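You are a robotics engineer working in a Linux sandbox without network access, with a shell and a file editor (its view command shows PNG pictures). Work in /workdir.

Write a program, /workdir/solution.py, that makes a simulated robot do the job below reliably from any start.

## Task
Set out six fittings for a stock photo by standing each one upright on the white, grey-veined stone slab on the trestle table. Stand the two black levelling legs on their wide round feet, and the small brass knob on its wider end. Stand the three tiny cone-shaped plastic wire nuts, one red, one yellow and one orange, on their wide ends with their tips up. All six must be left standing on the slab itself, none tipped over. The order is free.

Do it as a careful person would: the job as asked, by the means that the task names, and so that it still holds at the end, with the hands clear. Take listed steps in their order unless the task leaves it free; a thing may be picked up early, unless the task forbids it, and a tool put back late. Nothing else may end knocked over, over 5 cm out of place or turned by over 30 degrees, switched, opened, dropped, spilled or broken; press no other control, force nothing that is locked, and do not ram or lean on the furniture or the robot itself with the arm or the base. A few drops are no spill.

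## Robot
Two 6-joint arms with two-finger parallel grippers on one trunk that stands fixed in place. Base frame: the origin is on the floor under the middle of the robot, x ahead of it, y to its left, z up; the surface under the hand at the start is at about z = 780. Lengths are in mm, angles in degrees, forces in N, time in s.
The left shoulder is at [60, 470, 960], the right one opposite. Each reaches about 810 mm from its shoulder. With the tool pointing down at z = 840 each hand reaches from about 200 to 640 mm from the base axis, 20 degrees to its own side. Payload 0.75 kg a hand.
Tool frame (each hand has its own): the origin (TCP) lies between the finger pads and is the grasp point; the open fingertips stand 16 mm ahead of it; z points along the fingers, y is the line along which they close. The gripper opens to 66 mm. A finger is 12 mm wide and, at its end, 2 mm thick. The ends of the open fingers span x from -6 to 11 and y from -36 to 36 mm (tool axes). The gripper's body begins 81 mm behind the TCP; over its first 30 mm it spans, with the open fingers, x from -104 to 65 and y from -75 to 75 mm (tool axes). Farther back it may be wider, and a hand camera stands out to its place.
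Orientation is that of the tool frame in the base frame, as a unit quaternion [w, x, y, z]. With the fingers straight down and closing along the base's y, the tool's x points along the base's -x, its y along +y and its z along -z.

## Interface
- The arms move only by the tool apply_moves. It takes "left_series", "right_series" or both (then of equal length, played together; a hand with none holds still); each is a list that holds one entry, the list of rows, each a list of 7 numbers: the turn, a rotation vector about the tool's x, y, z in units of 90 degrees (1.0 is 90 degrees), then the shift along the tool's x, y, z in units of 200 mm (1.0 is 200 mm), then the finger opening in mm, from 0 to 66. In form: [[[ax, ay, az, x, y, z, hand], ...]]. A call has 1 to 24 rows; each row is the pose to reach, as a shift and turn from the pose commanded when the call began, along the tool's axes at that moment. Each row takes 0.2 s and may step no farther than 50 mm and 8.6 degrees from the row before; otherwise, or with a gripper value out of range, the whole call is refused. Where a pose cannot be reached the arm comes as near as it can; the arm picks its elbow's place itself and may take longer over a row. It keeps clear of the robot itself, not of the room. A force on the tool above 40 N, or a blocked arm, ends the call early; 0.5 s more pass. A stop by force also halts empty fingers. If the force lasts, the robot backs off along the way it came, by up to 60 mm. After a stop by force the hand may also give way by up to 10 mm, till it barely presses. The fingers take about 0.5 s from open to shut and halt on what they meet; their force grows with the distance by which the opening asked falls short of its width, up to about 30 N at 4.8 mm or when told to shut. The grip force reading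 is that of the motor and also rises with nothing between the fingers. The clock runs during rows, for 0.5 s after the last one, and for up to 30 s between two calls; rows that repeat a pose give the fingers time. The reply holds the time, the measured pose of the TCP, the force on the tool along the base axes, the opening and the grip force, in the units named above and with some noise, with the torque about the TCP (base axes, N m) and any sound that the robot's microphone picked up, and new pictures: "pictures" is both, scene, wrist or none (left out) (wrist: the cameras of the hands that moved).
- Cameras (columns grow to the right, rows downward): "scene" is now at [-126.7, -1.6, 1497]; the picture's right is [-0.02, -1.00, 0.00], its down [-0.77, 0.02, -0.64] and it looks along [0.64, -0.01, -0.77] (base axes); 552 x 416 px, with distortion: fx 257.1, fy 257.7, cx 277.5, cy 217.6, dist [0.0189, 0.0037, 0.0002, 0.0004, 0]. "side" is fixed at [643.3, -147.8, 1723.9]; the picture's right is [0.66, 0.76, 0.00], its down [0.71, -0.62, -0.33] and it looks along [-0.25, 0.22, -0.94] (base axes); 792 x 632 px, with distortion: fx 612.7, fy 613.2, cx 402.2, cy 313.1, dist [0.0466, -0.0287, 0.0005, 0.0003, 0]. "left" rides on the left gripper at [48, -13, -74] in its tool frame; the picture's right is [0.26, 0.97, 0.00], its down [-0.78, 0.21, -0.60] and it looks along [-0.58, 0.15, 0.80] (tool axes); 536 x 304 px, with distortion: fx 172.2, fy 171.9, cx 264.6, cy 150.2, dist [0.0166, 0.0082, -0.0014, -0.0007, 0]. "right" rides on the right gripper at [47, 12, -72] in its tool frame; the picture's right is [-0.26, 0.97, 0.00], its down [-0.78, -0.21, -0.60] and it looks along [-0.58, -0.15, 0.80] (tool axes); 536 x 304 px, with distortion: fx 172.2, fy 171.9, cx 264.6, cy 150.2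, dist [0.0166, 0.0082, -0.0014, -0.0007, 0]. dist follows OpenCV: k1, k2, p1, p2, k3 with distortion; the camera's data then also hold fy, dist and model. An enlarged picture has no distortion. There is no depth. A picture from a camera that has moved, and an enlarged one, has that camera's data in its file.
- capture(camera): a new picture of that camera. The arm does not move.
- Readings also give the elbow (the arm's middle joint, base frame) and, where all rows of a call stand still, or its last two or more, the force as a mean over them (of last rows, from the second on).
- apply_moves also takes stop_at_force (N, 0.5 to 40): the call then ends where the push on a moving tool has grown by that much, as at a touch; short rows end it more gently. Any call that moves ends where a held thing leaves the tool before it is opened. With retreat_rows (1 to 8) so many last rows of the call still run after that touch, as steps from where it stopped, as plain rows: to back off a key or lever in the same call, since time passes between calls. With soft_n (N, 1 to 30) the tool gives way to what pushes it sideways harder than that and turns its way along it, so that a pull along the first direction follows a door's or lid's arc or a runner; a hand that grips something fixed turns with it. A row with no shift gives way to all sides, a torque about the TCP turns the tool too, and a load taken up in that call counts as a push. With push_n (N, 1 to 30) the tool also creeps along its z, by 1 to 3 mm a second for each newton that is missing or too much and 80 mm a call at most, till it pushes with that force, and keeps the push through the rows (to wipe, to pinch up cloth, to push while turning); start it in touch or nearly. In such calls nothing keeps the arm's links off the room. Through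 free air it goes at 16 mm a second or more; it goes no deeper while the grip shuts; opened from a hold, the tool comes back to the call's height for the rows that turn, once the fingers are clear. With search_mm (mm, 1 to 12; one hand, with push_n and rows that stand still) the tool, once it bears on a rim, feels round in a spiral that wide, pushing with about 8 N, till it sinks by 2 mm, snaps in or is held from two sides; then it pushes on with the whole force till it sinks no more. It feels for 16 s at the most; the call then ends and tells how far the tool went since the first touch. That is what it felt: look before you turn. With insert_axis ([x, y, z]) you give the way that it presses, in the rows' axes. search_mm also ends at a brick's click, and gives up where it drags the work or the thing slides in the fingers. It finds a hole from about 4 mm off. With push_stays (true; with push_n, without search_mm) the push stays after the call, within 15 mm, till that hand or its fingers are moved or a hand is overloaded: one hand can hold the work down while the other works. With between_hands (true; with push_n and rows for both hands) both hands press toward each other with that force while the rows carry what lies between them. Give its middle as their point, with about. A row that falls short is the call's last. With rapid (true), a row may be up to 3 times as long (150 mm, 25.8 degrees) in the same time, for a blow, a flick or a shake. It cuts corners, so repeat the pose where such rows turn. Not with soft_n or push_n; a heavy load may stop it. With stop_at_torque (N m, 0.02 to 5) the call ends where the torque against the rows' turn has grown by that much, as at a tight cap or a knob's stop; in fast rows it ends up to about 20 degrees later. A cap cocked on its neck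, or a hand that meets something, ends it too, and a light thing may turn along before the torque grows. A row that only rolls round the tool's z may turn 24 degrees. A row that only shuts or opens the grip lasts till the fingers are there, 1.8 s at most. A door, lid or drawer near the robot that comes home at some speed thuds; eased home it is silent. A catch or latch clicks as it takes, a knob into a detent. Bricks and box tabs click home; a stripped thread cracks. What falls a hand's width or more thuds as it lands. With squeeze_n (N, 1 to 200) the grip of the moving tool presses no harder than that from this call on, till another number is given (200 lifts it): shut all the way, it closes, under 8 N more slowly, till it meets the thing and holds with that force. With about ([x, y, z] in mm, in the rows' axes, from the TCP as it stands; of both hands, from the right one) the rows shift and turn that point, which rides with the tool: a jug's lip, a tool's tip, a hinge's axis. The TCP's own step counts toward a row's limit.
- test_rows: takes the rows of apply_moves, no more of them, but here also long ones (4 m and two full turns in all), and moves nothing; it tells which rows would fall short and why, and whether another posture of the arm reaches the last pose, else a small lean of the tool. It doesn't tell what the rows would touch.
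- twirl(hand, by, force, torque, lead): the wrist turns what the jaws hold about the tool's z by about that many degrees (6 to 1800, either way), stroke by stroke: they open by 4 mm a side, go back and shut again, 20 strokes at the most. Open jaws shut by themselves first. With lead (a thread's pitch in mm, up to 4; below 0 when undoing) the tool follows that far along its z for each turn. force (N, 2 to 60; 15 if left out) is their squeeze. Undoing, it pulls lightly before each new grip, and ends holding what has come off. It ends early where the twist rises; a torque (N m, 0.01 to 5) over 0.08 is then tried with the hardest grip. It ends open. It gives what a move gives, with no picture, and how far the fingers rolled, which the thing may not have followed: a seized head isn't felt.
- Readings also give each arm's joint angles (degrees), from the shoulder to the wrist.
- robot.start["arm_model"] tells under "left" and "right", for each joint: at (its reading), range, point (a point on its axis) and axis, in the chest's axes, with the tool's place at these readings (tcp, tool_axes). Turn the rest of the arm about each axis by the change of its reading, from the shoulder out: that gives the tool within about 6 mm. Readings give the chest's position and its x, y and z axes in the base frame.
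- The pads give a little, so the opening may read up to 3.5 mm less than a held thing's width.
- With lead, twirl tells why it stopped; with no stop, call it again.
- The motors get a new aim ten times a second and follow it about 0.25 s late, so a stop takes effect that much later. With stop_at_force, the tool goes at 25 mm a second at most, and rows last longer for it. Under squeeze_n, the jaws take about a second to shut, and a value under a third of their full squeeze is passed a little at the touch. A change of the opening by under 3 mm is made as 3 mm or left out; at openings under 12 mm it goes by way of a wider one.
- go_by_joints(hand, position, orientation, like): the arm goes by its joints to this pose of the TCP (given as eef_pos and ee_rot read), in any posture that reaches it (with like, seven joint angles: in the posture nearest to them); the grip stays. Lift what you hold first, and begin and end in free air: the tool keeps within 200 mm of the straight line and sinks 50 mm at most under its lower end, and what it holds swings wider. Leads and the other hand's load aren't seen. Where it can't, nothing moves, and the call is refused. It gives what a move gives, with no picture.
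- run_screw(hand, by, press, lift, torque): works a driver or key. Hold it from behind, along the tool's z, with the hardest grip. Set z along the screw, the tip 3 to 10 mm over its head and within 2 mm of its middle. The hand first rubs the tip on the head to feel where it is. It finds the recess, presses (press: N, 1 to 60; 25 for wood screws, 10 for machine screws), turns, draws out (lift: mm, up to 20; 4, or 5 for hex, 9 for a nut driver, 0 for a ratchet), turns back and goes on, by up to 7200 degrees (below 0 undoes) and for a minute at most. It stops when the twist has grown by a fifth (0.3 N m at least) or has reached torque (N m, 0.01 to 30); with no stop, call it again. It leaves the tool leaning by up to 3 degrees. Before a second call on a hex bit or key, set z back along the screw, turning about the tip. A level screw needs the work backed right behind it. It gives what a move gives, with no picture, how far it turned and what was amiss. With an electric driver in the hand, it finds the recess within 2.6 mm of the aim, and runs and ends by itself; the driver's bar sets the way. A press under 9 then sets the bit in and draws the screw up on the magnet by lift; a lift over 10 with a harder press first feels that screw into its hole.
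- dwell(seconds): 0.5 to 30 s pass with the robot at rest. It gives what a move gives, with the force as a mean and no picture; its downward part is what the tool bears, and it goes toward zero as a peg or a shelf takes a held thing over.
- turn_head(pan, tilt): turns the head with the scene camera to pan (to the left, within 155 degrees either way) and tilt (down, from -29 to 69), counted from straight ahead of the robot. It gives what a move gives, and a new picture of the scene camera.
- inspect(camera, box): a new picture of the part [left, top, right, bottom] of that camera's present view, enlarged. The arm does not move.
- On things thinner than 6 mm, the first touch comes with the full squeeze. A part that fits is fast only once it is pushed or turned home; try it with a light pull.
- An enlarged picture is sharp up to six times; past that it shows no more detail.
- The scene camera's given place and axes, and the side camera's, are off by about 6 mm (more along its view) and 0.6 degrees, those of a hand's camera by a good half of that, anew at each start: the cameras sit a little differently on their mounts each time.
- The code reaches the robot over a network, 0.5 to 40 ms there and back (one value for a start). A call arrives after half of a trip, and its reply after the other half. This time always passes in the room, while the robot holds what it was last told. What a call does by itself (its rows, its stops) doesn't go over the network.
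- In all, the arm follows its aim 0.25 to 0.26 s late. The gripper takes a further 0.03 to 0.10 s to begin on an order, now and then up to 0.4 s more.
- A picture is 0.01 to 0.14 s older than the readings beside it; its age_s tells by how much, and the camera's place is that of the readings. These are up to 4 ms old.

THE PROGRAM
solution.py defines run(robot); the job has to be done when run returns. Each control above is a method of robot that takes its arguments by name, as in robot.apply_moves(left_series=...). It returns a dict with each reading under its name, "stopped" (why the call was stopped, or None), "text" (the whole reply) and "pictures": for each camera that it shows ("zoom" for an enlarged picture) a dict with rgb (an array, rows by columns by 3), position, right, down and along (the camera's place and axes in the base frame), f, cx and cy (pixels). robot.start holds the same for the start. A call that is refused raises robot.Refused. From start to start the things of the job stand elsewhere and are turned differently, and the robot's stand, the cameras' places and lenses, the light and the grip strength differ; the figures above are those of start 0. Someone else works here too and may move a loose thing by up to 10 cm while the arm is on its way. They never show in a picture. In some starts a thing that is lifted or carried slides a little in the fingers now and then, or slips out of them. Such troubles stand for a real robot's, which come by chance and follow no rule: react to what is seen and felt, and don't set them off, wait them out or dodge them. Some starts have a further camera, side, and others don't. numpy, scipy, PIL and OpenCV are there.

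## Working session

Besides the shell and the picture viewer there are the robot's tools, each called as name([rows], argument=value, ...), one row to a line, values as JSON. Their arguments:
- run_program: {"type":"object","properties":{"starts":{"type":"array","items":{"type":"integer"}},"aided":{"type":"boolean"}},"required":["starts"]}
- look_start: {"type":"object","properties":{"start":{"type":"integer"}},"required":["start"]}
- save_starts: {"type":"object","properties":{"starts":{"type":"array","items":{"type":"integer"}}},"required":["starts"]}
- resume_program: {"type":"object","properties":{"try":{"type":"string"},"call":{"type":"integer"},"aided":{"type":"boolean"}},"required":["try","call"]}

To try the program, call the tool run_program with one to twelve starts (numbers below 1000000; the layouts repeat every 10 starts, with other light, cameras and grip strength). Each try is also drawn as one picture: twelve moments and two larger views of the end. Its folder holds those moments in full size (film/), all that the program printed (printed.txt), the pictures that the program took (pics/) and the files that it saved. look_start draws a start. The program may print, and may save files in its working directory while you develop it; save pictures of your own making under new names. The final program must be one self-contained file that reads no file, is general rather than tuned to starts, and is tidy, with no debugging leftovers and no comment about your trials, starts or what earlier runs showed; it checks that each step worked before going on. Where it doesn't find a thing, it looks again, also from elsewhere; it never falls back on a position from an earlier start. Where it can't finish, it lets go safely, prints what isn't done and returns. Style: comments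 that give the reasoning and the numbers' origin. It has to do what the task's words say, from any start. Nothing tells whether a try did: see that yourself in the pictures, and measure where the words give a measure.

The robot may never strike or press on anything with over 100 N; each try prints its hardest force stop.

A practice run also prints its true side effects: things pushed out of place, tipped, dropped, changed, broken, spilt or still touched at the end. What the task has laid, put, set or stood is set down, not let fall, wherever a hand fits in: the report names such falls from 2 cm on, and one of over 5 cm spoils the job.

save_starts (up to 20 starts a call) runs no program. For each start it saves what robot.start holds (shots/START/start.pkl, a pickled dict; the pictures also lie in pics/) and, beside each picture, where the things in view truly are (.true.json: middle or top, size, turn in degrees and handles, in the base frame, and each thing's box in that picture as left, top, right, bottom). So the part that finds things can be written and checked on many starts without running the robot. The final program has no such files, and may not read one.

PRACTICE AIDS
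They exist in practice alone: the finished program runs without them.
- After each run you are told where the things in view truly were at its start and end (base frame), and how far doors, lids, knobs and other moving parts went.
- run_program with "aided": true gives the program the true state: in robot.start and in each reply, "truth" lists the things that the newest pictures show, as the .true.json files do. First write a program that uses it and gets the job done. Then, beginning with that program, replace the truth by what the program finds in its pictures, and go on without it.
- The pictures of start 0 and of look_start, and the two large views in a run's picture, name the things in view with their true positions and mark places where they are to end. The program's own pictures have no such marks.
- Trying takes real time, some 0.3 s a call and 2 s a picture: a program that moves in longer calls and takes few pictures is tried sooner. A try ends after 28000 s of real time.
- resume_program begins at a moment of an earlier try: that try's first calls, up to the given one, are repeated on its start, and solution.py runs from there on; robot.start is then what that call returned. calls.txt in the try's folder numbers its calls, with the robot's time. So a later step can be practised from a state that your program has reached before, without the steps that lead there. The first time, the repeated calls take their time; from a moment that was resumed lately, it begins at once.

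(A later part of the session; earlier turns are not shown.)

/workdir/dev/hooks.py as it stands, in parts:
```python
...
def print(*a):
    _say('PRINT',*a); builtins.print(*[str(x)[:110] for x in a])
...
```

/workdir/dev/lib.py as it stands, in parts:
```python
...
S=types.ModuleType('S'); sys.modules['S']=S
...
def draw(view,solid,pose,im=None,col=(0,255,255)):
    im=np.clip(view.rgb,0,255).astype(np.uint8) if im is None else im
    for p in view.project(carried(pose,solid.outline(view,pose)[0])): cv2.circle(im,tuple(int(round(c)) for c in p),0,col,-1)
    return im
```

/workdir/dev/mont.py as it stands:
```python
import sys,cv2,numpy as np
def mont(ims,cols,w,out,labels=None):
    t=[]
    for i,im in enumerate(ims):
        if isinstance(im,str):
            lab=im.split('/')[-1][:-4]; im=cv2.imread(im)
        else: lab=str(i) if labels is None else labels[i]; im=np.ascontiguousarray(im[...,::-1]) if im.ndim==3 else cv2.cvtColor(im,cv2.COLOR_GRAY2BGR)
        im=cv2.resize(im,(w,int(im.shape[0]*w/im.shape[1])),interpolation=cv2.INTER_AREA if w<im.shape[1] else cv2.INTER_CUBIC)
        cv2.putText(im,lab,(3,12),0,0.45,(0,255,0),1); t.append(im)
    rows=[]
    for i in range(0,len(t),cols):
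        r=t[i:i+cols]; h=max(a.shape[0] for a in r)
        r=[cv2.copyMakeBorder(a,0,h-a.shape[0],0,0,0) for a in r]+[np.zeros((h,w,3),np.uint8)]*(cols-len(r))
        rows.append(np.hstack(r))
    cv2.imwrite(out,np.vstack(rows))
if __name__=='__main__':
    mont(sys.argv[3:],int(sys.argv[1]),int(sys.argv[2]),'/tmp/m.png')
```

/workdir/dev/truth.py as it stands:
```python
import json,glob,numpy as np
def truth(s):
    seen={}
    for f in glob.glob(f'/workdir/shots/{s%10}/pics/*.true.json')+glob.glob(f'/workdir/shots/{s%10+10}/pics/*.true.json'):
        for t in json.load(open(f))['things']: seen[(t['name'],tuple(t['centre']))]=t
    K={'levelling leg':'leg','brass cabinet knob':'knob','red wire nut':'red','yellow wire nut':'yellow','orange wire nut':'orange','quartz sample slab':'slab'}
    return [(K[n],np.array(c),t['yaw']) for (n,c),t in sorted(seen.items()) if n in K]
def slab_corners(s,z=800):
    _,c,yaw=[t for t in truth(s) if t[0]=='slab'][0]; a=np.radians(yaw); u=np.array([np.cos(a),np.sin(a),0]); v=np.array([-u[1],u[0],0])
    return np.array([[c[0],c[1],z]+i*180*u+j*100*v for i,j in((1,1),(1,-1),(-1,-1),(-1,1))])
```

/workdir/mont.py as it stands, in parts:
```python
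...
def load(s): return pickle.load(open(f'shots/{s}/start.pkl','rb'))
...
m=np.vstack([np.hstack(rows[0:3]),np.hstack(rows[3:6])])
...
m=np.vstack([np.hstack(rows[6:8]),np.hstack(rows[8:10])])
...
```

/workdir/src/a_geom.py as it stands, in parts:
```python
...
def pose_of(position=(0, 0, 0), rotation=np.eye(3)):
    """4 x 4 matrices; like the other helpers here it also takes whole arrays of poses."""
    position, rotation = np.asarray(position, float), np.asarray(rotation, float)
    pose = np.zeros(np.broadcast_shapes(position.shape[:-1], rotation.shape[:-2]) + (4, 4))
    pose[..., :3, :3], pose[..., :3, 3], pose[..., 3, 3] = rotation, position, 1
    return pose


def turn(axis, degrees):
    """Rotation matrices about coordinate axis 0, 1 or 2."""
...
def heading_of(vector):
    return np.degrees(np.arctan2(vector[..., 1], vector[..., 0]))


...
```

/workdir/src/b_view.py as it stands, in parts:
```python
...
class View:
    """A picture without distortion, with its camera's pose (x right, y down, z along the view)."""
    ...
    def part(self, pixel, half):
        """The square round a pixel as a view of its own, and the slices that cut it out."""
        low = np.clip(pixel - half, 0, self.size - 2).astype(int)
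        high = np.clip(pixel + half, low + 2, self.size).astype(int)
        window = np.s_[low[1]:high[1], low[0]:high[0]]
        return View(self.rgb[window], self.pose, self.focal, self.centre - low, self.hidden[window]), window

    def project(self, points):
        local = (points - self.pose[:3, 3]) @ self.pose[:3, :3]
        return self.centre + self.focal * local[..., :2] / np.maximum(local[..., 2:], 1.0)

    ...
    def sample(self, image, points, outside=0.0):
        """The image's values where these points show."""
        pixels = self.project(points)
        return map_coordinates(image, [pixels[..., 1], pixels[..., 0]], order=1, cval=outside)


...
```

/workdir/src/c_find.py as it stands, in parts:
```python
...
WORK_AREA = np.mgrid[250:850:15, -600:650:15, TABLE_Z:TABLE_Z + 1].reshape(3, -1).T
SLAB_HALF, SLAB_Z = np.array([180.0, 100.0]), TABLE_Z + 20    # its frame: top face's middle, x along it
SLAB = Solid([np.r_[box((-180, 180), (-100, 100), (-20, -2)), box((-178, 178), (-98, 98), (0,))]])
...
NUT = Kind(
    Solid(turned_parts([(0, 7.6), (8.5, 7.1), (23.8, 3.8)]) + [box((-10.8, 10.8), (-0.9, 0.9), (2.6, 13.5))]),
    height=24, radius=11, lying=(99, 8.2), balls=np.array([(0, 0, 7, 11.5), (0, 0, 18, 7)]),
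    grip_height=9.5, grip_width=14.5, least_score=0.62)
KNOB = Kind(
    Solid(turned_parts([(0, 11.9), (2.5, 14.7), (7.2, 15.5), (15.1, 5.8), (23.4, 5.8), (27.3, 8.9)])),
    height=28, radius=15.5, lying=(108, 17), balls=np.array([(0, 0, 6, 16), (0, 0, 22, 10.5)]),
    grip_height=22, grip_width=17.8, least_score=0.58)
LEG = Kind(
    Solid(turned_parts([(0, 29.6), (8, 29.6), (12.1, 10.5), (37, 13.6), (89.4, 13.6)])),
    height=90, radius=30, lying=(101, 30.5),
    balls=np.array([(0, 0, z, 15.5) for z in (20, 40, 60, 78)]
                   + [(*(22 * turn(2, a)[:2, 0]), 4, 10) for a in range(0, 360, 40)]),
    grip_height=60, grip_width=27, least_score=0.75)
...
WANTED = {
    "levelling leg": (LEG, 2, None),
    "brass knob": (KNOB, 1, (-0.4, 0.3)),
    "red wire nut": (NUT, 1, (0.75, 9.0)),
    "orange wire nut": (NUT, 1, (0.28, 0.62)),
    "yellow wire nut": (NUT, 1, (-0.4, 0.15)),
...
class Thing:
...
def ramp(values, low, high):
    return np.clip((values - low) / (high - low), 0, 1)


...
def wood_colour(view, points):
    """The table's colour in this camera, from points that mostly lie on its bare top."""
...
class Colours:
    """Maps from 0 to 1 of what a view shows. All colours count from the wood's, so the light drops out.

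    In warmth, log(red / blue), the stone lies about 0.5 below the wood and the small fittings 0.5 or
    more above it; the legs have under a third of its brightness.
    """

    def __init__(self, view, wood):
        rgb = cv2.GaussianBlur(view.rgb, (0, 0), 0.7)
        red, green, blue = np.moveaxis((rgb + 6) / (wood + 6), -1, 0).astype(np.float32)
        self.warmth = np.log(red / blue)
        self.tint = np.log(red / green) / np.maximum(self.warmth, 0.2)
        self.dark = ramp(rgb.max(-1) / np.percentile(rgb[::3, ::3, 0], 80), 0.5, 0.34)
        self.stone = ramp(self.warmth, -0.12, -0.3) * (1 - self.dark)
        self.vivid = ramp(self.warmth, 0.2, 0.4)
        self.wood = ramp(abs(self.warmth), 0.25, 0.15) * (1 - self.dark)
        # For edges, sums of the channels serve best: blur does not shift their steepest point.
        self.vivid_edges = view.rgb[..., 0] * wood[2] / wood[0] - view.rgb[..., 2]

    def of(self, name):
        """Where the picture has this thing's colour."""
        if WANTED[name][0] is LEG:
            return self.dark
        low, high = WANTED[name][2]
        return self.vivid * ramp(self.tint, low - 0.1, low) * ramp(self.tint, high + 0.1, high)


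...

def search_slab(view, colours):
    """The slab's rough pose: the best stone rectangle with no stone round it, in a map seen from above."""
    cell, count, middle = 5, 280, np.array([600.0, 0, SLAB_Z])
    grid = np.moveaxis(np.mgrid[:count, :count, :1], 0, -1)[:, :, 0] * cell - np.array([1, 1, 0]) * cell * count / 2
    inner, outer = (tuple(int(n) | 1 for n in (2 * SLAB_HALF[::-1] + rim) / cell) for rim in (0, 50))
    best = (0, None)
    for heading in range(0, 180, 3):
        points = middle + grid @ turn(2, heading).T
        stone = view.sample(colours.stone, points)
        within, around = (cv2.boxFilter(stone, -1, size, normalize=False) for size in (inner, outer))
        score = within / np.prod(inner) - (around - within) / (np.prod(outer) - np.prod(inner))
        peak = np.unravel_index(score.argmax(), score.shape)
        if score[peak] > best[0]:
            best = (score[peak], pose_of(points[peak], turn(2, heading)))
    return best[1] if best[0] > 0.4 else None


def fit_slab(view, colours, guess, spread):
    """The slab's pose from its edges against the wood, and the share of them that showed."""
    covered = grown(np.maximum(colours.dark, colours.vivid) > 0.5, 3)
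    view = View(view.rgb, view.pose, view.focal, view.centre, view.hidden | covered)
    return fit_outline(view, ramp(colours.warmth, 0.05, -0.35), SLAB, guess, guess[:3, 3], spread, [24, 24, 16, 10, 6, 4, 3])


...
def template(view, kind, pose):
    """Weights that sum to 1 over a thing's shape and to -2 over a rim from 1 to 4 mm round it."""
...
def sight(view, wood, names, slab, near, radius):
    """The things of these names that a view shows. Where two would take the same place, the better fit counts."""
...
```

```bash
cd /workdir && cat dev/hooks.py dev/lib.py dev/build.sh; cat runs/008_start0/log.txt | cut -c1-260
```

```text
# ======== development hooks (not part of the final program) ========
import pickle, sys, traceback, builtins
_LOG=[]; _TXT=[]; _S={'t':0,'n':0,'truth':None}
def _say(*a):
    _TXT.append('[%d|%.0fs] '%(_S['n'],_S['t'])+' '.join(str(x) for x in a))
def print(*a):
    _say('PRINT',*a); builtins.print(*[str(x)[:110] for x in a])
def _r(x,n=1): return np.round(np.asarray(x,float),n).tolist()
def _pack(v): return (np.clip(v.rgb,0,255).astype(np.uint8),v.pose.copy(),v.focal,v.centre,v.hidden.copy())
def _tilt(p): return round(float(np.degrees(np.arccos(np.clip(p[2,2],-1,1)))),1)
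def _true(name,near):
    T=[t for t in _S['truth'] or [] if name.split()[0] in t['name'].split()[:1] and 'size' in t and name.split()[-1] in t['name']]
    if not T: return ''
    t=min(T,key=lambda t:np.linalg.norm(np.array(t['centre'])-near)); return 'TRUE %s yaw %s tilt %s z %s'%(t['centre'],t['yaw'],t.get('tilt'),t.get('foot_top_z'))
class _Robot:
    def __init__(s,r): s._r=r; s.start=r.start; s.Refused=r.Refused
    def __getattr__(s,k):
        f=getattr(s._r,k)
        def g(**kw):
            rep=f(**kw); _S['n']+=1; _S['t']=rep.get('t',_S['t'])
            if 'truth' in rep and k=='inspect': _S['truth']=rep['truth']
            if k!='inspect': _LOG.append(dict(k='call',n=_S['n'],f=k,kw=kw,rep={a:b for a,b in rep.items() if a not in('pictures','truth')}))
            if rep.get('stopped'): _say('STOPPED',rep['stopped'])
            for l in rep.get('text','').split('\n'):
                if 'sound' in l or 'hear' in l: _say('SOUND',l[:200])
            return rep
        return g
def _wrap(owner,name,after):
    f=owner[name] if isinstance(owner,dict) else getattr(owner,name)
    def g(*a,**k):
        r=f(*a,**k); after(r,*a,**k); return r
    if isinstance(owner,dict): owner[name]=g
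    else: setattr(owner,name,g)
_G=globals()
def _look(v,arm,*a): _S['view']=v; _LOG.append(dict(k='look',n=_S['n'],side=arm.side,view=_pack(v),pose=arm.pose,width=arm.width,wood=arm.wood,truth=_S['truth'],fits=[])); _S['last']=_LOG[-1]
_wrap(Arm,'look',_look)
def _mos(v,*a): _S['view']=v; _LOG.append(dict(k='mosaic',n=_S['n'],fits=[])); _S['last']=_LOG[-1]
_wrap(Camera,'mosaic',_mos)
def _fit(tag,t): _S['last']['fits'].append((tag,t.name,t.pose,t.score))
def _surv(sc,head,*a):
    _S['last'].update(view=_pack(_S['view']),wood=head.wood,slab=sc.slab,clutter=sc.clutter,bare=sc.bare)
    for t in sc.things: _fit('survey',t)
    _say('SURVEY slab',_r(sc.slab[:2,3],0),' '.join('%s%s%s(%d,%d)%.2f'%(t.name[:3],'' if t.upright else '-LYING','*' if sc.is_done(t) else '',*t.middle[:2],t.score) for t in sc.things))
_wrap(Head,'survey',_surv)
_wrap(Arm,'align',lambda r,a,s:_say('ALIGN',a.side,_r(a.shift),_r(np.degrees(Rotation.from_matrix(a.tilt).as_rotvec())),'mount',_r(a.camera.mount[:3,3]),round(a.finger_fit,2)))
def _fa(t,arm,scene,old): _fit('again',t); _say('  again',_r(t.middle-old.middle),'%.2f'%t.score,'tilt',_tilt(t.pose),_true(t.name,t.middle))
_wrap(_G,'find_again',_fa)
def _fo(t,arm,old):
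    _fit('follow',t); h=np.linalg.inv(arm.pose)
    _say('  follow',_r(t.middle-old.middle),'%.2f'%t.score,'miss',_r(carried(h,t.grip_point[None])[0]-PINCH),'z %.1f'%t.pose[2,3],'wing %d'%wrapped(heading_of(t.pose[:3,0])-heading_of(arm.pose[:3,1]),180))
_wrap(_G,'follow',_fo)
def _ch(h,arm,name,old):
    t=Thing(name,arm.pose@h); sc=refine(_S['view'],arm.wood,t,[.01]*6).score; t.score=sc; _fit('hold',t); g=np.array([[0,0,t.kind.grip_height]])
    _say('  hold w %.1f'%arm.width,'%.2f'%sc,'grip',_r(carried(h,g)[0]-PINCH),'tilt',_tilt(t.pose),'low %.1f'%carried(t.pose,t.kind.solid.points)[:,2].min(),'F',arm.reply[arm.side+'_contact_force'],_true(name,t.middle))
_wrap(_G,'check_hold',_ch)
_wrap(Arm,'touch_down',lambda r,a,*x,**k:_say('  touch',r,'z %.1f'%a.pose[2,3]))
_wrap(Arm,'set_fingers',lambda r,a,o,*x,**k:_say('  fingers %.0f -> %.1f'%(o,a.width),a.reply[a.side+'_gripper_force']))
_co=carry_out
def carry_out(scene,move,*a):
    _say('MOVE',move.thing.name,move.arm.side,'lean %.0f/%.0f'%(180-_tilt(move.grasp),180-_tilt(move.place)),'from',_r(move.thing.middle[:2],0),'to',_r(move.spot,0),'q',_r(move.arm.joints_at(move.grasp),0),_r(move.arm.joints_at(move.place),0),'way',len(move.way))
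    return _co(scene,move,*a)
_run=run
def run(robot):
    try: _run(_Robot(robot))
    finally:
        open('log.txt','w').write('\n'.join(_TXT)+'\n'); pickle.dump(_LOG,open('log.pkl','wb'))
import sys,glob,pickle,time,numpy as np,cv2
sys.path.insert(0,'/workdir/dev')
from mont import mont
from truth import truth
np.set_printoptions(precision=2,suppress=True,linewidth=200)
import types
S=types.ModuleType('S'); sys.modules['S']=S
exec(compile(''.join(open(f).read() for f in sorted(glob.glob('/workdir/src/*.py'))),'/tmp/all.py','exec'),S.__dict__)
open('/tmp/all.py','w').write(''.join(open(f).read() for f in sorted(glob.glob('/workdir/src/*.py'))))
globals().update({k:v for k,v in S.__dict__.items() if not k.startswith('__')})
def draw(view,solid,pose,im=None,col=(0,255,255)):
    im=np.clip(view.rgb,0,255).astype(np.uint8) if im is None else im
    for p in view.project(carried(pose,solid.outline(view,pose)[0])): cv2.circle(im,tuple(int(round(c)) for c in p),0,col,-1)
    return im
cd /workdir; cat src/*.py dev/hooks.py > solution.py; python3 -c "import solution"
[13|5s] SURVEY slab [611.0, 77.0] lev(429,260)0.95 lev(635,374)0.94 ora(424,-62)0.93 yel(432,15)0.91 bra(523,-196)0.84 red(460,127)0.83
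[16|10s] ALIGN left [0.0, -1.2, -2.2] [0.2, 0.8, -0.3] mount [0.3, 3.1, 3.2] 1.0
[20|14s] ALIGN right [2.1, -3.2, -3.2] [-2.6, -0.7, 1.6] mount [-1.1, 2.1, -11.6] 0.99
[29|16s] SURVEY slab [611.0, 77.0] lev(429,260)0.95 lev(635,374)0.94 ora(424,-62)0.92 yel(432,15)0.91 bra(523,-196)0.84 red(460,127)0.84
[29|16s] MOVE levelling leg left lean 24/24 from [430.0, 261.0] to [582.0, 104.0, 800.0] q [30.0, 12.0, 121.0, -1.0, 22.0, 1.0] [35.0, 46.0, 56.0, -1.0, 52.0, 1.0] way 2
[31|24s]   fingers 51 -> 51.0 0.0
[32|24s]   again [1.0, 2.5, 0.6] 0.97 tilt 0.3 TRUE [432.0, 266.0, 825.0] yaw 84.0 tilt 0 z [780.0, 870.0]
[34|27s]   follow [-0.1, -0.5, -0.3] 0.96 miss [0.1, -0.3, 50.9] z 779.9 wing -60
[36|29s]   follow [-0.2, -0.3, -0.2] 0.90 miss [0.2, -0.8, 16.5] z 779.7 wing -59
[38|31s]   follow [0.0, -0.1, -0.3] 0.89 miss [-1.0, -0.7, -0.3] z 779.3 wing -59
[39|34s]   fingers 0 -> 24.1 13.4
[41|36s]   hold w 24.1 0.97 grip [-2.4, -0.4, -0.1] tilt 0.3 low 814.4 F [-4.2, 1.1, -5.2] TRUE [431.0, 267.0, 860.0] yaw 87.0 tilt 0 z [815.0, 905.0]
[43|41s]   hold w 23.6 0.84 grip [-1.3, -0.0, 2.2] tilt 0.7 low 815.6 F [-8.3, 5.6, -4.0] TRUE [585.0, 107.0, 861.0] yaw 84.0 tilt 1 z [816.0, 907.0]
[52|49s]   touch True z 874.2
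[53|49s]   hold w 23.6 0.84 grip [-1.6, 0.2, 2.1] tilt 0.3 low 799.5 F [17.5, -11.6, 3.8] TRUE [585.0, 108.0, 845.0] yaw 85.0 tilt 0 z [800.0, 890.0]
[54|50s]   fingers 29 -> 28.6 0.1
[55|51s]   fingers 51 -> 50.5 0.0
[58|56s]   again [-0.3, 0.3, 0.5] 0.97 tilt 0.3 TRUE [586.0, 108.0, 845.0] yaw 85.0 tilt 0 z [800.0, 890.0]
[67|57s] SURVEY slab [611.0, 77.0] lev*(584,103)0.95 lev(636,374)0.94 ora(424,-62)0.93 yel(432,15)0.91 bra(523,-196)0.85 red(460,127)0.84
[67|57s] MOVE levelling leg left lean 24/24 from [636.0, 375.0] to [622.0, 202.0, 800.0] q [9.0, 37.0, 79.0, -0.0, 40.0, 0.0] [25.0, 43.0, 63.0, -0.0, 49.0, 1.0] way 2
[69|64s]   fingers 51 -> 50.5 0.1
[70|64s]   again [0.5, 3.8, 0.7] 0.97 tilt 0.5 TRUE [638.0, 380.0, 825.0] yaw -98.0 tilt 0 z [780.0, 870.0]
[72|66s]   follow [0.0, -0.8, -0.2] 0.95 miss [-1.1, -1.2, 50.7] z 779.9 wing -77
[74|68s]   follow [0.0, -0.4, -0.5] 0.89 miss [-1.7, -1.6, 16.1] z 779.4 wing -77
[76|70s]   follow [0.1, 0.2, -0.2] 0.82 miss [-0.1, -0.2, 0.8] z 779.3 wing -76
[77|73s]   fingers 0 -> 27.1 13.0
[79|75s]   hold w 27.1 0.88 grip [-0.6, -0.2, 0.8] tilt 0.8 low 813.2 F [6.5, -1.8, -1.1] TRUE [638.0, 380.0, 859.0] yaw -98.0 tilt 0 z [814.0, 904.0]
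[81|79s]   hold w 27.0 0.91 grip [0.1, -0.3, 1.1] tilt 0.5 low 814.0 F [-4.5, 2.7, -3.3] TRUE [623.0, 207.0, 860.0] yaw -112.0 tilt 1 z [814.0, 905.0]
[91|87s]   touch True z 874.0
[92|87s]   hold w 27.0 0.92 grip [-0.1, -0.3, 1.4] tilt 0.7 low 799.1 F [-0.4, -0.5, -1.0] TRUE [622.0, 207.0, 845.0] yaw -112.0 tilt 0 z [800.0, 890.0]
[93|89s]   fingers 32 -> 31.9 0.1
[94|90s]   fingers 51 -> 51.0 0.0
[97|94s]   again [0.3, 0.9, 0.4] 0.98 tilt 0.3 TRUE [622.0, 207.0, 845.0] yaw -112.0 tilt 0 z [800.0, 890.0]
[106|96s] SURVEY slab [611.0, 77.0] lev*(583,103)0.95 lev*(621,201)0.93 ora(424,-62)0.93 yel(432,15)0.91 red(460,127)0.85 bra(523,-196)0.84
[106|96s] MOVE red wire nut left lean 8/8 from [460.0, 128.0] to [538.0, 166.0, 800.0] q [41.0, 40.0, 80.0, -2.0, 51.0, 12.0] [32.0, 45.0, 65.0, -0.0, 61.0, 1.0] way 2
[108|103s]   fingers 38 -> 38.2 0.1
[109|103s]   again [1.3, 2.4, 0.7] 0.94 tilt 0.3 TRUE [463.0, 133.0, 792.0] yaw 146.0 tilt 0 z [780.0, 804.0]
[111|106s]   follow [-0.0, -0.7, -1.0] 0.95 miss [-0.6, -1.3, 51.4] z 779.7 wing 86
[113|109s]   follow [-0.2, -0.2, -0.3] 0.90 miss [0.6, 0.3, 13.8] z 779.4 wing 87
[115|110s]   follow [0.1, -0.3, -0.3] 0.90 miss [0.6, -1.2, 0.4] z 779.1 wing 87
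[116|113s]   fingers 0 -> 9.9 16.8
[118|116s]   hold w 9.9 0.85 grip [0.7, 0.0, 0.7] tilt 1.5 low 816.2 F [-4.4, 4.7, -2.2] TRUE [464.0, 133.0, 829.0] yaw 150.0 tilt 0 z [817.0, 841.0]
[120|118s]   hold w 9.9 0.74 grip [0.8, 0.2, 0.9] tilt 1.2 low 818.5 F [-9.4, 6.6, -2.0] TRUE [539.0, 171.0, 832.0] yaw 148.0 tilt 0 z [820.0, 844.0]
[130|126s]   touch True z 822.4
[131|126s]   hold w 9.9 0.65 grip [0.8, 0.2, 1.0] tilt 1.7 low 798.2 F [13.3, -7.5, -0.5] TRUE [539.0, 172.0, 812.0] yaw 148.0 tilt 0 z [800.0, 824.0]
[132|127s]   fingers 15 -> 14.8 0.0
[133|128s]   fingers 38 -> 38.9 0.2
[136|134s] PRINT the red wire nut is not as it was
[145|136s] SURVEY slab [611.0, 77.0] lev*(583,103)0.95 lev*(620,201)0.93 ora(424,-62)0.91 yel(432,15)0.90 bra(523,-196)0.85 red*(536,166)0.68
[145|136s] MOVE yellow wire nut left lean 16/16 from [432.0, 15.0] to [533.0, 211.0, 800.0] q [51.0, 46.0, 69.0, -1.0, 48.0, 1.0] [29.0, 35.0, 85.0, -1.0, 42.0, 1.0] way 3
[147|142s]   fingers 38 -> 38.9 0.1
[148|142s]   again [1.4, 0.9, -0.8] 0.98 tilt 0.6 TRUE [435.0, 20.0, 792.0] yaw -162.0 tilt 0 z [780.0, 804.0]
[150|145s]   follow [-0.3, -0.6, -0.0] 0.98 miss [0.6, -1.0, 52.2] z 779.1 wing -21
[152|148s]   follow [-0.4, 0.1, -0.0] 0.96 miss [-0.6, -1.6, 17.5] z 779.1 wing -22
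[154|149s]   follow [0.0, 0.2, 0.1] 0.95 miss [0.5, -0.6, 2.0] z 779.2 wing -22
[156|151s]   follow [0.1, -0.0, -0.0] 0.95 miss [0.6, 0.3, -0.0] z 779.2 wing -22
[157|153s]   fingers 0 -> 14.2 14.8
[159|156s]   hold w 14.2 0.84 grip [3.0, -0.1, -0.9] tilt 1.0 low 818.3 F [-6.7, 8.4, -3.7] TRUE [436.0, 21.0, 830.0] yaw -143.0 tilt 1 z [818.0, 843.0]
[161|161s]   hold w 12.4 0.82 grip [3.4, -0.1, 3.1] tilt 2.9 low 811.8 F [1.7, -1.9, -0.9] TRUE [530.0, 216.0, 825.0] yaw -118.0 tilt 3 z [812.0, 837.0]
[171|169s]   touch True z 826.5
[172|169s]   hold w 12.4 0.84 grip [3.8, -0.0, 3.8] tilt 1.1 low 798.8 F [-2.5, 0.5, -2.6] TRUE [533.0, 215.0, 812.0] yaw -119.0 tilt 0 z [800.0, 824.0]
[173|170s]   fingers 17 -> 17.4 0.1
[174|172s]   fingers 38 -> 38.4 0.0
[177|177s]   again [-0.3, 1.5, 1.8] 0.85 tilt 0.3 TRUE [533.0, 215.0, 812.0] yaw -119.0 tilt 0 z [800.0, 824.0]
[186|179s] SURVEY slab [611.0, 77.0] lev*(583,103)0.95 lev*(621,201)0.93 ora(424,-62)0.93 bra(523,-196)0.84 yel*(530,209)0.75 red*(536,166)0.68
[186|179s] MOVE brass knob right lean 31/31 from [523.0, -196.0] to [585.0, -50.0, 800.0] q [35.0, 32.0, 98.0, -29.0, 23.0, 51.0] [39.0, 53.0, 54.0, 2.0, 41.0, 1.0] way 2
[188|185s]   fingers 42 -> 42.0 0.2
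[189|185s]   again [-0.5, 0.6, -2.7] 0.91 tilt 0.4 TRUE [525.0, -192.0, 794.0] yaw -102.0 tilt 0 z [780.0, 808.0]
[191|188s]   follow [2.0, -3.1, 0.4] 0.90 miss [-2.2, -3.2, 50.6] z 777.8 wing 75
[193|190s]   follow [0.3, -0.8, 0.1] 0.90 miss [-0.7, -0.4, 16.4] z 777.9 wing 74
[195|192s]   follow [0.2, -0.3, 0.1] 0.89 miss [-0.1, -0.4, 0.2] z 778.0 wing 75
[196|195s]   fingers 0 -> 15.9 14.2
[198|198s]   hold w 15.9 0.89 grip [1.2, -0.3, 0.1] tilt 0.7 low 813.2 F [-7.8, -5.9, -4.9] TRUE [523.0, -193.0, 829.0] yaw -102.0 tilt 0 z [815.0, 843.0]
[200|202s]   hold w 15.9 0.88 grip [0.8, -0.2, -0.3] tilt 1.8 low 814.1 F [-11.2, -8.2, -2.2] TRUE [580.0, -45.0, 828.0] yaw -75.0 tilt 0 z [814.0, 842.0]
[210|210s]   touch True z 835.2
[211|210s]   hold w 15.9 0.87 grip [0.3, 0.0, 0.5] tilt 2.7 low 799.3 F [6.6, 5.2, -1.8] TRUE [582.0, -42.0, 814.0] yaw -74.0 tilt 0 z [800.0, 828.0]
[212|211s]   fingers 21 -> 20.8 0.1
[213|212s]   fingers 42 -> 41.9 0.1
[216|217s]   again [-1.7, 2.0, 0.4] 0.90 tilt 0.6 TRUE [582.0, -42.0, 814.0] yaw -74.0 tilt 0 z [800.0, 828.0]
[225|219s] SURVEY slab [362.0, -482.0] lev(640,207)0.95 lev(603,105)0.94 ora(424,-62)0.93 yel(548,215)0.78 bra(599,-47)0.77 red(555,171)0.71
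[225|219s] MOVE brass knob right lean 38/38 from [600.0, -48.0] to [403.0, -359.0, 800.0] q [32.0, 59.0, 49.0, 34.0, 43.0, -53.0] [36.0, 10.0, 135.0, -66.0, 35.0, 121.0] way 2
[227|228s]   fingers 42 -> 41.9 0.1
[228|228s] PRINT the brass knob is not as it was
[237|230s] SURVEY slab [362.0, -482.0] lev(640,207)0.95 ora(424,-62)0.94 lev(603,105)0.93 yel(548,215)0.78 bra(599,-47)0.77 red(555,171)0.71
[237|230s] MOVE brass knob right lean 38/38 from [600.0, -48.0] to [403.0, -359.0, 800.0] q [32.0, 59.0, 49.0, 34.0, 43.0, -53.0] [36.0, 10.0, 135.0, -66.0, 35.0, 121.0] way 2
[239|240s]   fingers 42 -> 41.9 0.0
[240|240s] PRINT the brass knob is not as it was
[249|242s] SURVEY slab [362.0, -482.0] lev(640,207)0.95 ora(424,-62)0.93 lev(603,105)0.93 yel(548,215)0.78 bra(599,-47)0.77 red(555,171)0.70
[249|242s] MOVE orange wire nut right lean 8/8 from [425.0, -62.0] to [315.0, -354.0, 800.0] q [48.0, 43.0, 74.0, 1.0, 54.0, 12.0] [25.0, 1.0, 140.0, -1.0, 31.0, 24.0] way 2
[251|251s]   fingers 38 -> 38.9 0.0
[252|251s]   again [-0.2, 1.9, 0.2] 0.83 tilt 0.4 TRUE [427.0, -58.0, 792.0] yaw 23.0 tilt 0 z [780.0, 804.0]
[254|254s]   follow [2.2, -1.4, -1.3] 0.79 miss [0.7, -2.7, 52.0] z 778.8 wing 74
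[256|256s]   follow [0.9, -0.8, -0.4] 0.79 miss [-0.7, -0.9, 15.7] z 778.5 wing 74
[258|258s]   follow [0.9, 0.1, -0.6] 0.80 miss [0.8, -1.5, -0.1] z 777.9 wing 74
[260|260s]   follow [-0.3, -0.1, 0.0] 0.81 miss [1.2, 0.1, 0.2] z 778.0 wing 74
[261|263s]   fingers 0 -> 10.2 17.0
[263|265s]   hold w 10.2 0.78 grip [1.4, -0.3, -0.2] tilt 1.7 low 815.5 F [5.6, 6.1, 0.2] TRUE [428.0, -58.0, 830.0] yaw 37.0 tilt 0 z [818.0, 842.0]
[266|272s]   hold w 9.8 0.71 grip [2.4, 0.0, 0.6] tilt 1.8 low 815.1 F [0.7, -0.4, -3.7] TRUE [315.0, -352.0, 829.0] yaw 5.0 tilt 2 z [816.0, 841.0]
[282|284s]   touch False z 804.5
[283|284s]   hold w 9.8 0.67 grip [2.4, -0.4, 1.0] tilt 5.6 low 780.1 F [-0.1, -1.8, 2.5] TRUE [303.0, -357.0, 795.0] yaw 5.0 tilt 6 z [782.0, 808.0]
[284|286s] SOUND heard: thud
[284|286s]   fingers 15 -> 14.8 0.0
[285|287s]   fingers 38 -> 38.9 0.0
[288|292s] PRINT the orange wire nut is not as it was
[297|294s] SURVEY slab [362.0, -482.0] lev(640,207)0.95 lev(603,105)0.93 yel(548,215)0.78 bra(599,-47)0.77 red(555,171)0.71
[297|294s] MOVE brass knob right lean 38/38 from [600.0, -48.0] to [403.0, -359.0, 800.0] q [32.0, 59.0, 49.0, 34.0, 43.0, -53.0] [36.0, 10.0, 135.0, -66.0, 35.0, 121.0] way 2
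[299|302s]   fingers 42 -> 41.9 0.1
[300|302s] PRINT the brass knob is not as it was
[309|303s] SURVEY slab [362.0, -482.0] lev(640,207)0.95 lev(603,105)0.93 yel(548,215)0.78 bra(599,-47)0.77 red(555,171)0.71
[309|303s] MOVE brass knob right lean 38/38 from [600.0, -48.0] to [354.0, -359.0, 800.0] q [34.0, 56.0, 55.0, 28.0, 35.0, -40.0] [42.0, 5.0, 144.0, -68.0, 35.0, 128.0] way 2
[311|312s]   fingers 42 -> 41.9 0.0
[312|312s] PRINT the brass knob is not as it was
```

```bash
cd /workdir && cat > dev/showlog.py <<'EOF'
"""python3 dev/showlog.py RUN n1 n2 ... : draws the views logged at those call numbers"""
from lib import *
run=sys.argv[1]; L=pickle.load(open(glob.glob(f'/workdir/runs/{run}*/log.pkl')[0],'rb'))
ims=[]
for n in map(int,sys.argv[2:]):
    e=min([e for e in L if e['k'] in('look','mosaic') and 'view' in e],key=lambda e:abs(e['n']-n))
    v=View(*e['view']); im=np.clip(v.rgb,0,255).astype(np.uint8).copy()
    for tag,name,pose,score in e['fits']: draw(v,WANTED[name][0].solid,pose,im)
    if 'slab' in e: draw(v,SLAB,e['slab'],im,(255,0,255))
    cv2.putText(im,str(e['n']),(4,16),0,0.6,(255,0,0),2)
    f=f'/tmp/s{len(ims)}.png'; cv2.imwrite(f,im[...,::-1]); ims.append(f)
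import subprocess,os
cols=int(os.environ.get('C',min(len(ims),3))); subprocess.run(['python3','/workdir/dev/mont.py',str(cols),os.environ.get('W',str(1500//cols))]+ims)
EOF
python3 dev/showlog.py 008_start0 186 225; cat dev/mont.py
```

```text
import sys,cv2,numpy as np
def mont(ims,cols,w,out,labels=None):
    t=[]
    for i,im in enumerate(ims):
        if isinstance(im,str):
            lab=im.split('/')[-1][:-4]; im=cv2.imread(im)
        else: lab=str(i) if labels is None else labels[i]; im=np.ascontiguousarray(im[...,::-1]) if im.ndim==3 else cv2.cvtColor(im,cv2.COLOR_GRAY2BGR)
        im=cv2.resize(im,(w,int(im.shape[0]*w/im.shape[1])),interpolation=cv2.INTER_AREA if w<im.shape[1] else cv2.INTER_CUBIC)
        cv2.putText(im,lab,(3,12),0,0.45,(0,255,0),1); t.append(im)
    rows=[]
    for i in range(0,len(t),cols):
        r=t[i:i+cols]; h=max(a.shape[0] for a in r)
        r=[cv2.copyMakeBorder(a,0,h-a.shape[0],0,0,0) for a in r]+[np.zeros((h,w,3),np.uint8)]*(cols-len(r))
        rows.append(np.hstack(r))
    cv2.imwrite(out,np.vstack(rows))
if __name__=='__main__':
    mont(sys.argv[3:],int(sys.argv[1]),int(sys.argv[2]),'/tmp/m.png')
```

View /tmp/m.png

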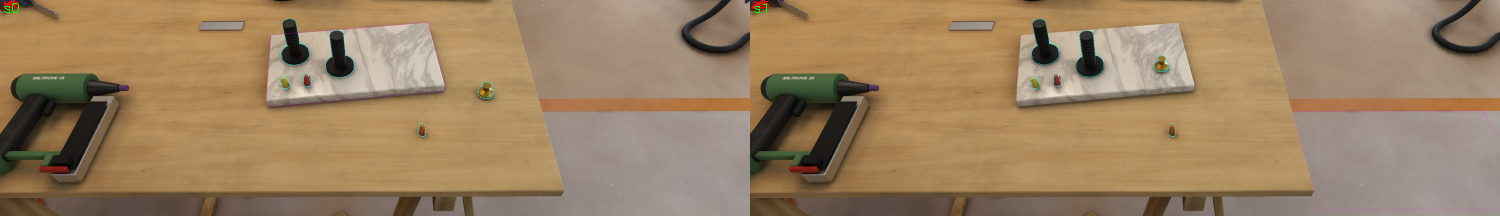

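```bash
cd /workdir && cat > /tmp/t.py <<'EOF'
import sys; sys.path.insert(0,'/workdir/dev')
from lib import *
L=pickle.load(open('/workdir/runs/008_start0/log.pkl','rb'))
ims=[]
for n,name in((109,'red wire nut'),(131,'red wire nut'),(136,'red wire nut'),(177,'yellow wire nut'),(216,'brass knob')):
    e=[e for e in L if e['k']=='look' and e['n']==n][0]
    v=View(*e['view']); c=Colours(v,e['wood'])
    im=np.clip(v.rgb,0,255).astype(np.uint8).copy()
    for tag,nm,pose,score in e['fits']: draw(v,WANTED[nm][0].solid,pose,im)
    ims+=[im,(c.of(name)*255).astype(np.uint8),np.clip(128+c.warmth*100,0,255).astype(np.uint8)]
    print(n,e['wood'])
e=[e for e in L if e['k']=='mosaic' and e['n']==225][0]
v=View(*e['view']); p,_=v.part(v.project(np.array([560,190,810.])),50); c=Colours(p,e['wood'])
ims+=[p.rgb.astype(np.uint8),(c.of('red wire nut')*255).astype(np.uint8),np.clip(128+c.warmth*100,0,255).astype(np.uint8)]
mont(ims,6,270,'/tmp/m.png')
EOF
python3 /tmp/t.py
```

```text
109 [218.55 166.61 105.04]
131 [218.55 166.61 105.04]
136 [218.55 166.61 105.04]
177 [218.55 166.61 105.04]
216 [180.21 142.01  89.98]
```

View /tmp/m.png

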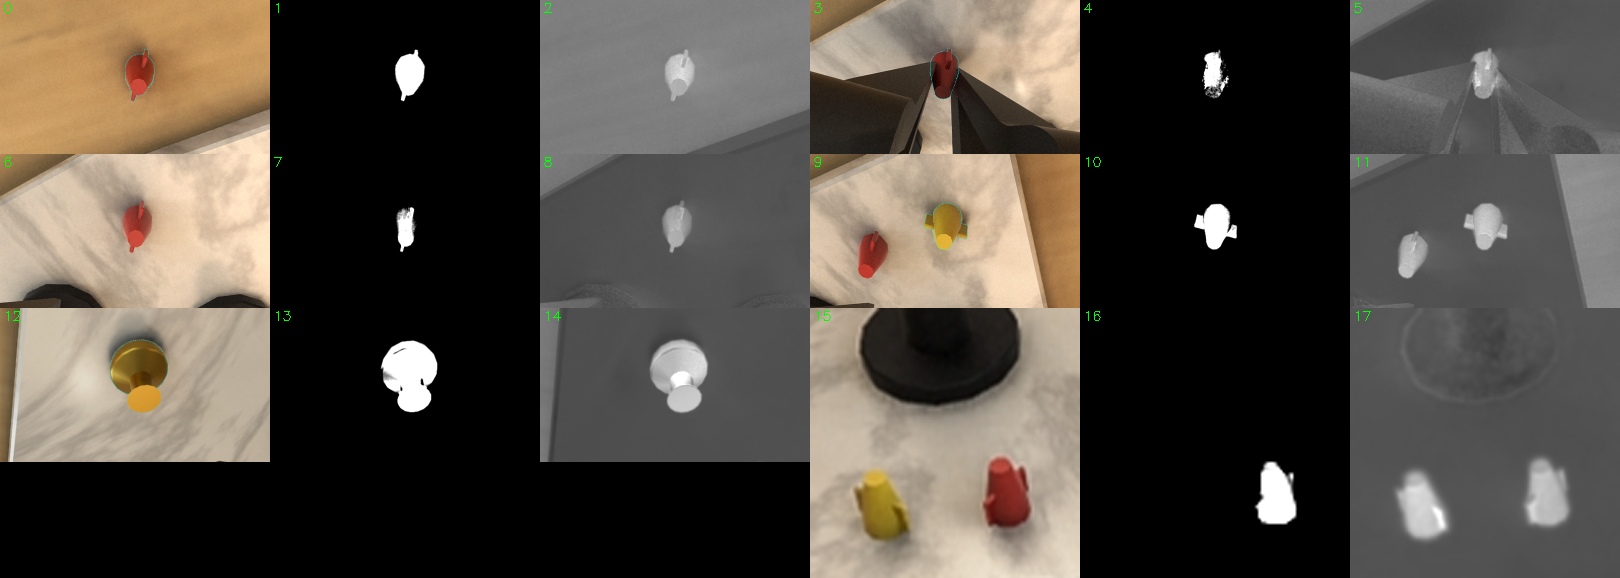

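```bash
cd /workdir && python3 - <<'EOF'
import re
p='src/c_find.py'; s=open(p).read()
s=s.replace('''    In warmth, log(red / blue), the stone lies about 0.5 below the wood and the small fittings 0.5 or
    more above it; the legs have under a third of its brightness.
''','''    In warmth, log(red / blue), the stone lies about 0.5 below the wood. The small fittings lie 0.5 or
    more above it, in warmth or in redness, log(red / green). The legs have under a third of its brightness.
''')
s=s.replace('''        self.warmth = np.log(red / blue)
        self.tint = np.log(red / green) / np.maximum(self.warmth, 0.2)
''','''        self.warmth, redness = np.log(red / blue), np.log(red / green)
        self.tint = redness / np.maximum(self.warmth, 0.2)
''')
s=s.replace("self.vivid = ramp(self.warmth, 0.2, 0.4)","self.vivid = ramp(np.maximum(self.warmth, redness), 0.2, 0.4)")
old=s[s.index('def search_slab'):s.index('def fit_slab')]
new='''def search_slab(view, colours):
    """The slab's rough pose: the best stone rectangle in a map seen from above.

    The floor may be as grey as the stone, so there has to be wood all round it. What stands on the
    slab or beside it counts half as stone and half as wood.
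    """
    cell, count, middle = 5, 280, np.array([600.0, 0, SLAB_Z])
    grid = np.moveaxis(np.mgrid[:count, :count, :1], 0, -1)[:, :, 0] * cell - np.array([1, 1, 0]) * cell * count / 2
    top, inner, outer = (tuple(int(n) | 1 for n in 2 * (SLAB_HALF[::-1] + rim) / cell) for rim in (0, 20, 45))
    covered = 0.5 * np.maximum(colours.dark, colours.vivid)
    stone, wood = np.maximum(colours.stone, covered), np.maximum(colours.wood, covered)
    best = (0, None)
    for heading in range(0, 180, 3):
        points = middle + grid @ turn(2, heading).T
        within, around = (cv2.boxFilter(view.sample(wood, points), -1, size, normalize=False) for size in (inner, outer))
        score = cv2.boxFilter(view.sample(stone, points), -1, top) * (around - within) / (np.prod(outer) - np.prod(inner))
        peak = np.unravel_index(score.argmax(), score.shape)
        if score[peak] > best[0]:
            best = (score[peak], pose_of(points[peak], turn(2, heading)))
    return best[1]


'''
s=s.replace(old,new)
open(p,'w').write(s)
EOF
cat dev/t_slab.py; cat dev/truth.py; cat > /tmp/t.py <<'EOF'
import sys; sys.path.insert(0,'/workdir/dev')
from lib import *
D=pickle.load(open('/workdir/runs/006_start0/data.pkl','rb'))
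print(type(D), D.keys() if hasattr(D,'keys') else len(D))
print(type(D['head']), [getattr(x,'shape',x) for x in D['head']] if isinstance(D['head'],tuple) else D['head'].keys())
EOF
python3 /tmp/t.py
```

```text
from lib import *
def rv(R): return np.degrees(Rotation.from_matrix(R).as_rotvec())
ims=[]
for s in range(10):
    D=pickle.load(open(f'runs/006_start{s}/data.pkl','rb')); v=View(*D['head']); t0=time.time(); wood=wood_colour(v); C=Colours(v,wood)
    g=search_slab(v,C); p,sh=fit_slab(v,C,g,[15,15,10,.7,.7,3])
    _,c,yaw=[t for t in truth(s) if t[0]=='slab'][0]; T=pose_of(np.r_[c[:2],800],turn(2,yaw%180))
    print(s,wood,'%.1fs'%(time.time()-t0),(g-T)[:2,3],(p-T)[:3,3],rv(p[:3,:3]@T[:3,:3].T),'%.2f'%sh,end=' | ')
    # correct the camera
    level=pose_of(np.r_[p[:2,3],800],turn(2,heading_of(p[:3,0]))); cam=level@np.linalg.inv(p)@v.pose
    d=v.pose[:3,3]-cam[:3,3]; d[2]=0; print('lev',(level[:3,3]+d-T[:3,3])[:2],(cam[2,3]-v.pose[2,3]).round(1))
    for h in ('left','right'):
        w=View(*D[h+'_wide']); ww=wood_colour(w); q,sh=fit_slab(w,Colours(w,ww),T,[20,20,20,3,3,3])
        true=T@np.linalg.inv(q)@D[h+'_pose']
        print('      ',h,ww,'e',(D[h+'_pose']-true)[:3,3],rv(D[h+'_pose'][:3,:3]@true[:3,:3].T),'%.2f'%sh); ims.append(draw(w,SLAB,q)[:150,100:436])
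mont(ims,4,336,'/tmp/m.png')
import json,glob,numpy as np
def truth(s):
    seen={}
    for f in glob.glob(f'/workdir/shots/{s%10}/pics/*.true.json')+glob.glob(f'/workdir/shots/{s%10+10}/pics/*.true.json'):
        for t in json.load(open(f))['things']: seen[(t['name'],tuple(t['centre']))]=t
    K={'levelling leg':'leg','brass cabinet knob':'knob','red wire nut':'red','yellow wire nut':'yellow','orange wire nut':'orange','quartz sample slab':'slab'}
    return [(K[n],np.array(c),t['yaw']) for (n,c),t in sorted(seen.items()) if n in K]
def slab_corners(s,z=800):
    _,c,yaw=[t for t in truth(s) if t[0]=='slab'][0]; a=np.radians(yaw); u=np.array([np.cos(a),np.sin(a),0]); v=np.array([-u[1],u[0],0])
    return np.array([[c[0],c[1],z]+i*180*u+j*100*v for i,j in((1,1),(1,-1),(-1,-1),(-1,1))])
<class 'dict'> dict_keys(['truth', 'truth2', 'head', 'left_pose', 'left_w', 'left_tips', 'left_mount', 'left_wide', 'left_slab', 'right_pose', 'right_w', 'right_tips', 'right_mount', 'right_wide', 'right_slab'])
<class 'tuple'> [(495, 1544, 3), (4, 4), 1000, (2,)]
```

```bash
cd /workdir && cat > dev/t_survey.py <<'EOF'
from lib import *
import itertools
S.NUT.__dict__['least_score']=0.4; S.KNOB.__dict__['least_score']=0.4; S.LEG.__dict__['least_score']=0.5
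def views():
    for s in range(10):
        yield f'006/{s}',View(*pickle.load(open(f'/workdir/runs/006_start{s}/data.pkl','rb'))['head'])
    L=pickle.load(open('/workdir/runs/008_start0/log.pkl','rb'))
    for e in L:
        if e['k']=='mosaic' and e['n'] in(186,225): yield f"008/{e['n']}",View(*e['view'])
for tag,v in views():
    t0=time.time(); wood=wood_colour(v,WORK_AREA); C=Colours(v,wood); g=search_slab(v,C); p,sh=fit_slab(v,C,g,[15,15,15,.6,.6,3])
    slab=pose_of(np.r_[p[:2,3],SLAB_Z],turn(2,heading_of(p[:3,0]))); v.pose=slab@np.linalg.inv(p)@v.pose
    th=sight(v,wood,WANTED,slab,WORK_AREA.mean(0),750)
    print(tag,'%.1fs'%(time.time()-t0),(g-p)[:2,3].round(),'%.2f'%sh,' '.join('%s%s(%d,%d)%.2f'%(t.name[:3],'' if t.upright else '-LY',*t.middle[:2],t.score) for t in th))
EOF
cd dev; python3 t_survey.py
```

```text
006/0 3.4s [-9. -6.] 1.00 lev(430,260)0.96 lev(636,374)0.94 yel(432,15)0.91 red(460,127)0.90 ora(424,-62)0.90 bra(523,-196)0.85
006/1 4.1s [ 7. -0.] 1.00 ora(382,-181)0.95 lev(362,319)0.95 lev(337,23)0.95 bra(433,-57)0.92 yel(338,-117)0.91 red(413,70)0.88
006/2 3.7s [-16.  -1.] 0.99 lev(363,265)0.95 lev(425,364)0.95 red(517,205)0.93 yel(561,-181)0.93 ora(340,-43)0.90 bra(464,-214)0.85
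006/3 3.4s [-2.  1.] 1.00 lev(408,268)0.96 lev(422,71)0.95 ora(311,-107)0.91 yel(425,-125)0.91 red(312,32)0.91 bra(550,-225)0.80
006/4 2.9s [-6. -3.] 1.00 ora(398,-17)0.95 lev(410,130)0.94 lev(496,327)0.94 yel(375,-124)0.91 bra(578,-172)0.79 red-LY(389,640)0.47
006/5 4.0s [-26.  -7.] 0.99 lev(349,373)0.95 ora(312,56)0.93 lev(493,313)0.92 red(368,226)0.91 yel(357,20)0.91 bra(507,-107)0.87
006/6 4.0s [-14.   1.] 0.99 lev(416,342)0.95 lev(435,53)0.95 yel(390,-184)0.92 ora(499,-15)0.92 red(465,-65)0.89 bra(641,-204)0.80
006/7 3.9s [5. 2.] 0.99 lev(437,455)0.94 lev(373,230)0.94 ora(325,71)0.92 red(422,120)0.90 yel(451,-140)0.89 bra(558,-185)0.83
006/8 4.5s [-4.  2.] 0.99 lev(365,66)0.96 ora(344,-181)0.95 lev(475,189)0.95 red(468,-257)0.90 yel(489,-354)0.90 bra(535,-371)0.84
006/9 3.7s [-13.   2.] 0.99 lev(414,324)0.95 ora(355,-96)0.94 lev(341,476)0.93 yel(438,-27)0.91 red(327,168)0.91 bra(403,-122)0.90
008/186 3.5s [-8. -0.] 1.00 lev(584,103)0.95 lev(620,201)0.93 ora(424,-62)0.93 bra(523,-196)0.84 red(536,166)0.82 yel(530,209)0.75
008/225 3.3s [-8. -0.] 0.99 lev(584,103)0.95 ora(424,-62)0.94 lev(621,201)0.93 red(536,166)0.83 yel(530,209)0.75 bra(581,-46)0.72
```

```bash
cd /workdir && sed -i 's/for rim in (0, 20, 45))/for rim in (0, 10, 40))/' src/c_find.py && cat > /tmp/t.py <<'EOF'
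import sys; sys.path.insert(0,'/workdir/dev')
from lib import *
L=pickle.load(open('/workdir/runs/008_start0/log.pkl','rb'))
ims=[]
def add(v,wood,name,pose):
    t=Thing(name,pose); p,_=v.part(v.project(t.middle),28); c=Colours(p,wood)
    big=lambda a: cv2.resize(a,None,fx=5,fy=5,interpolation=cv2.INTER_NEAREST)
    T=template(p,t.kind,pose)
    ims.extend([big(p.rgb.astype(np.uint8)),big(np.dstack([c.of(name)*255,(T>0)*160,(T<0)*160]).astype(np.uint8)),big(np.clip(128+c.warmth*100,0,255).astype(np.uint8))])
for n in (186,225):
    e=[e for e in L if e['k']=='mosaic' and e['n']==n][0]; v=View(*e['view'])
    slab=[e for e in L if e['k']=='mosaic'][0]['slab']
    for t in sight(v,e['wood'],WANTED,slab,WORK_AREA.mean(0),750):
        if t.name[:3] in('bra','yel'): add(v,e['wood'],t.name,t.pose)
mont(ims,6,250,'/tmp/m.png')
EOF
python3 /tmp/t.py
```

```text
(no output)
```

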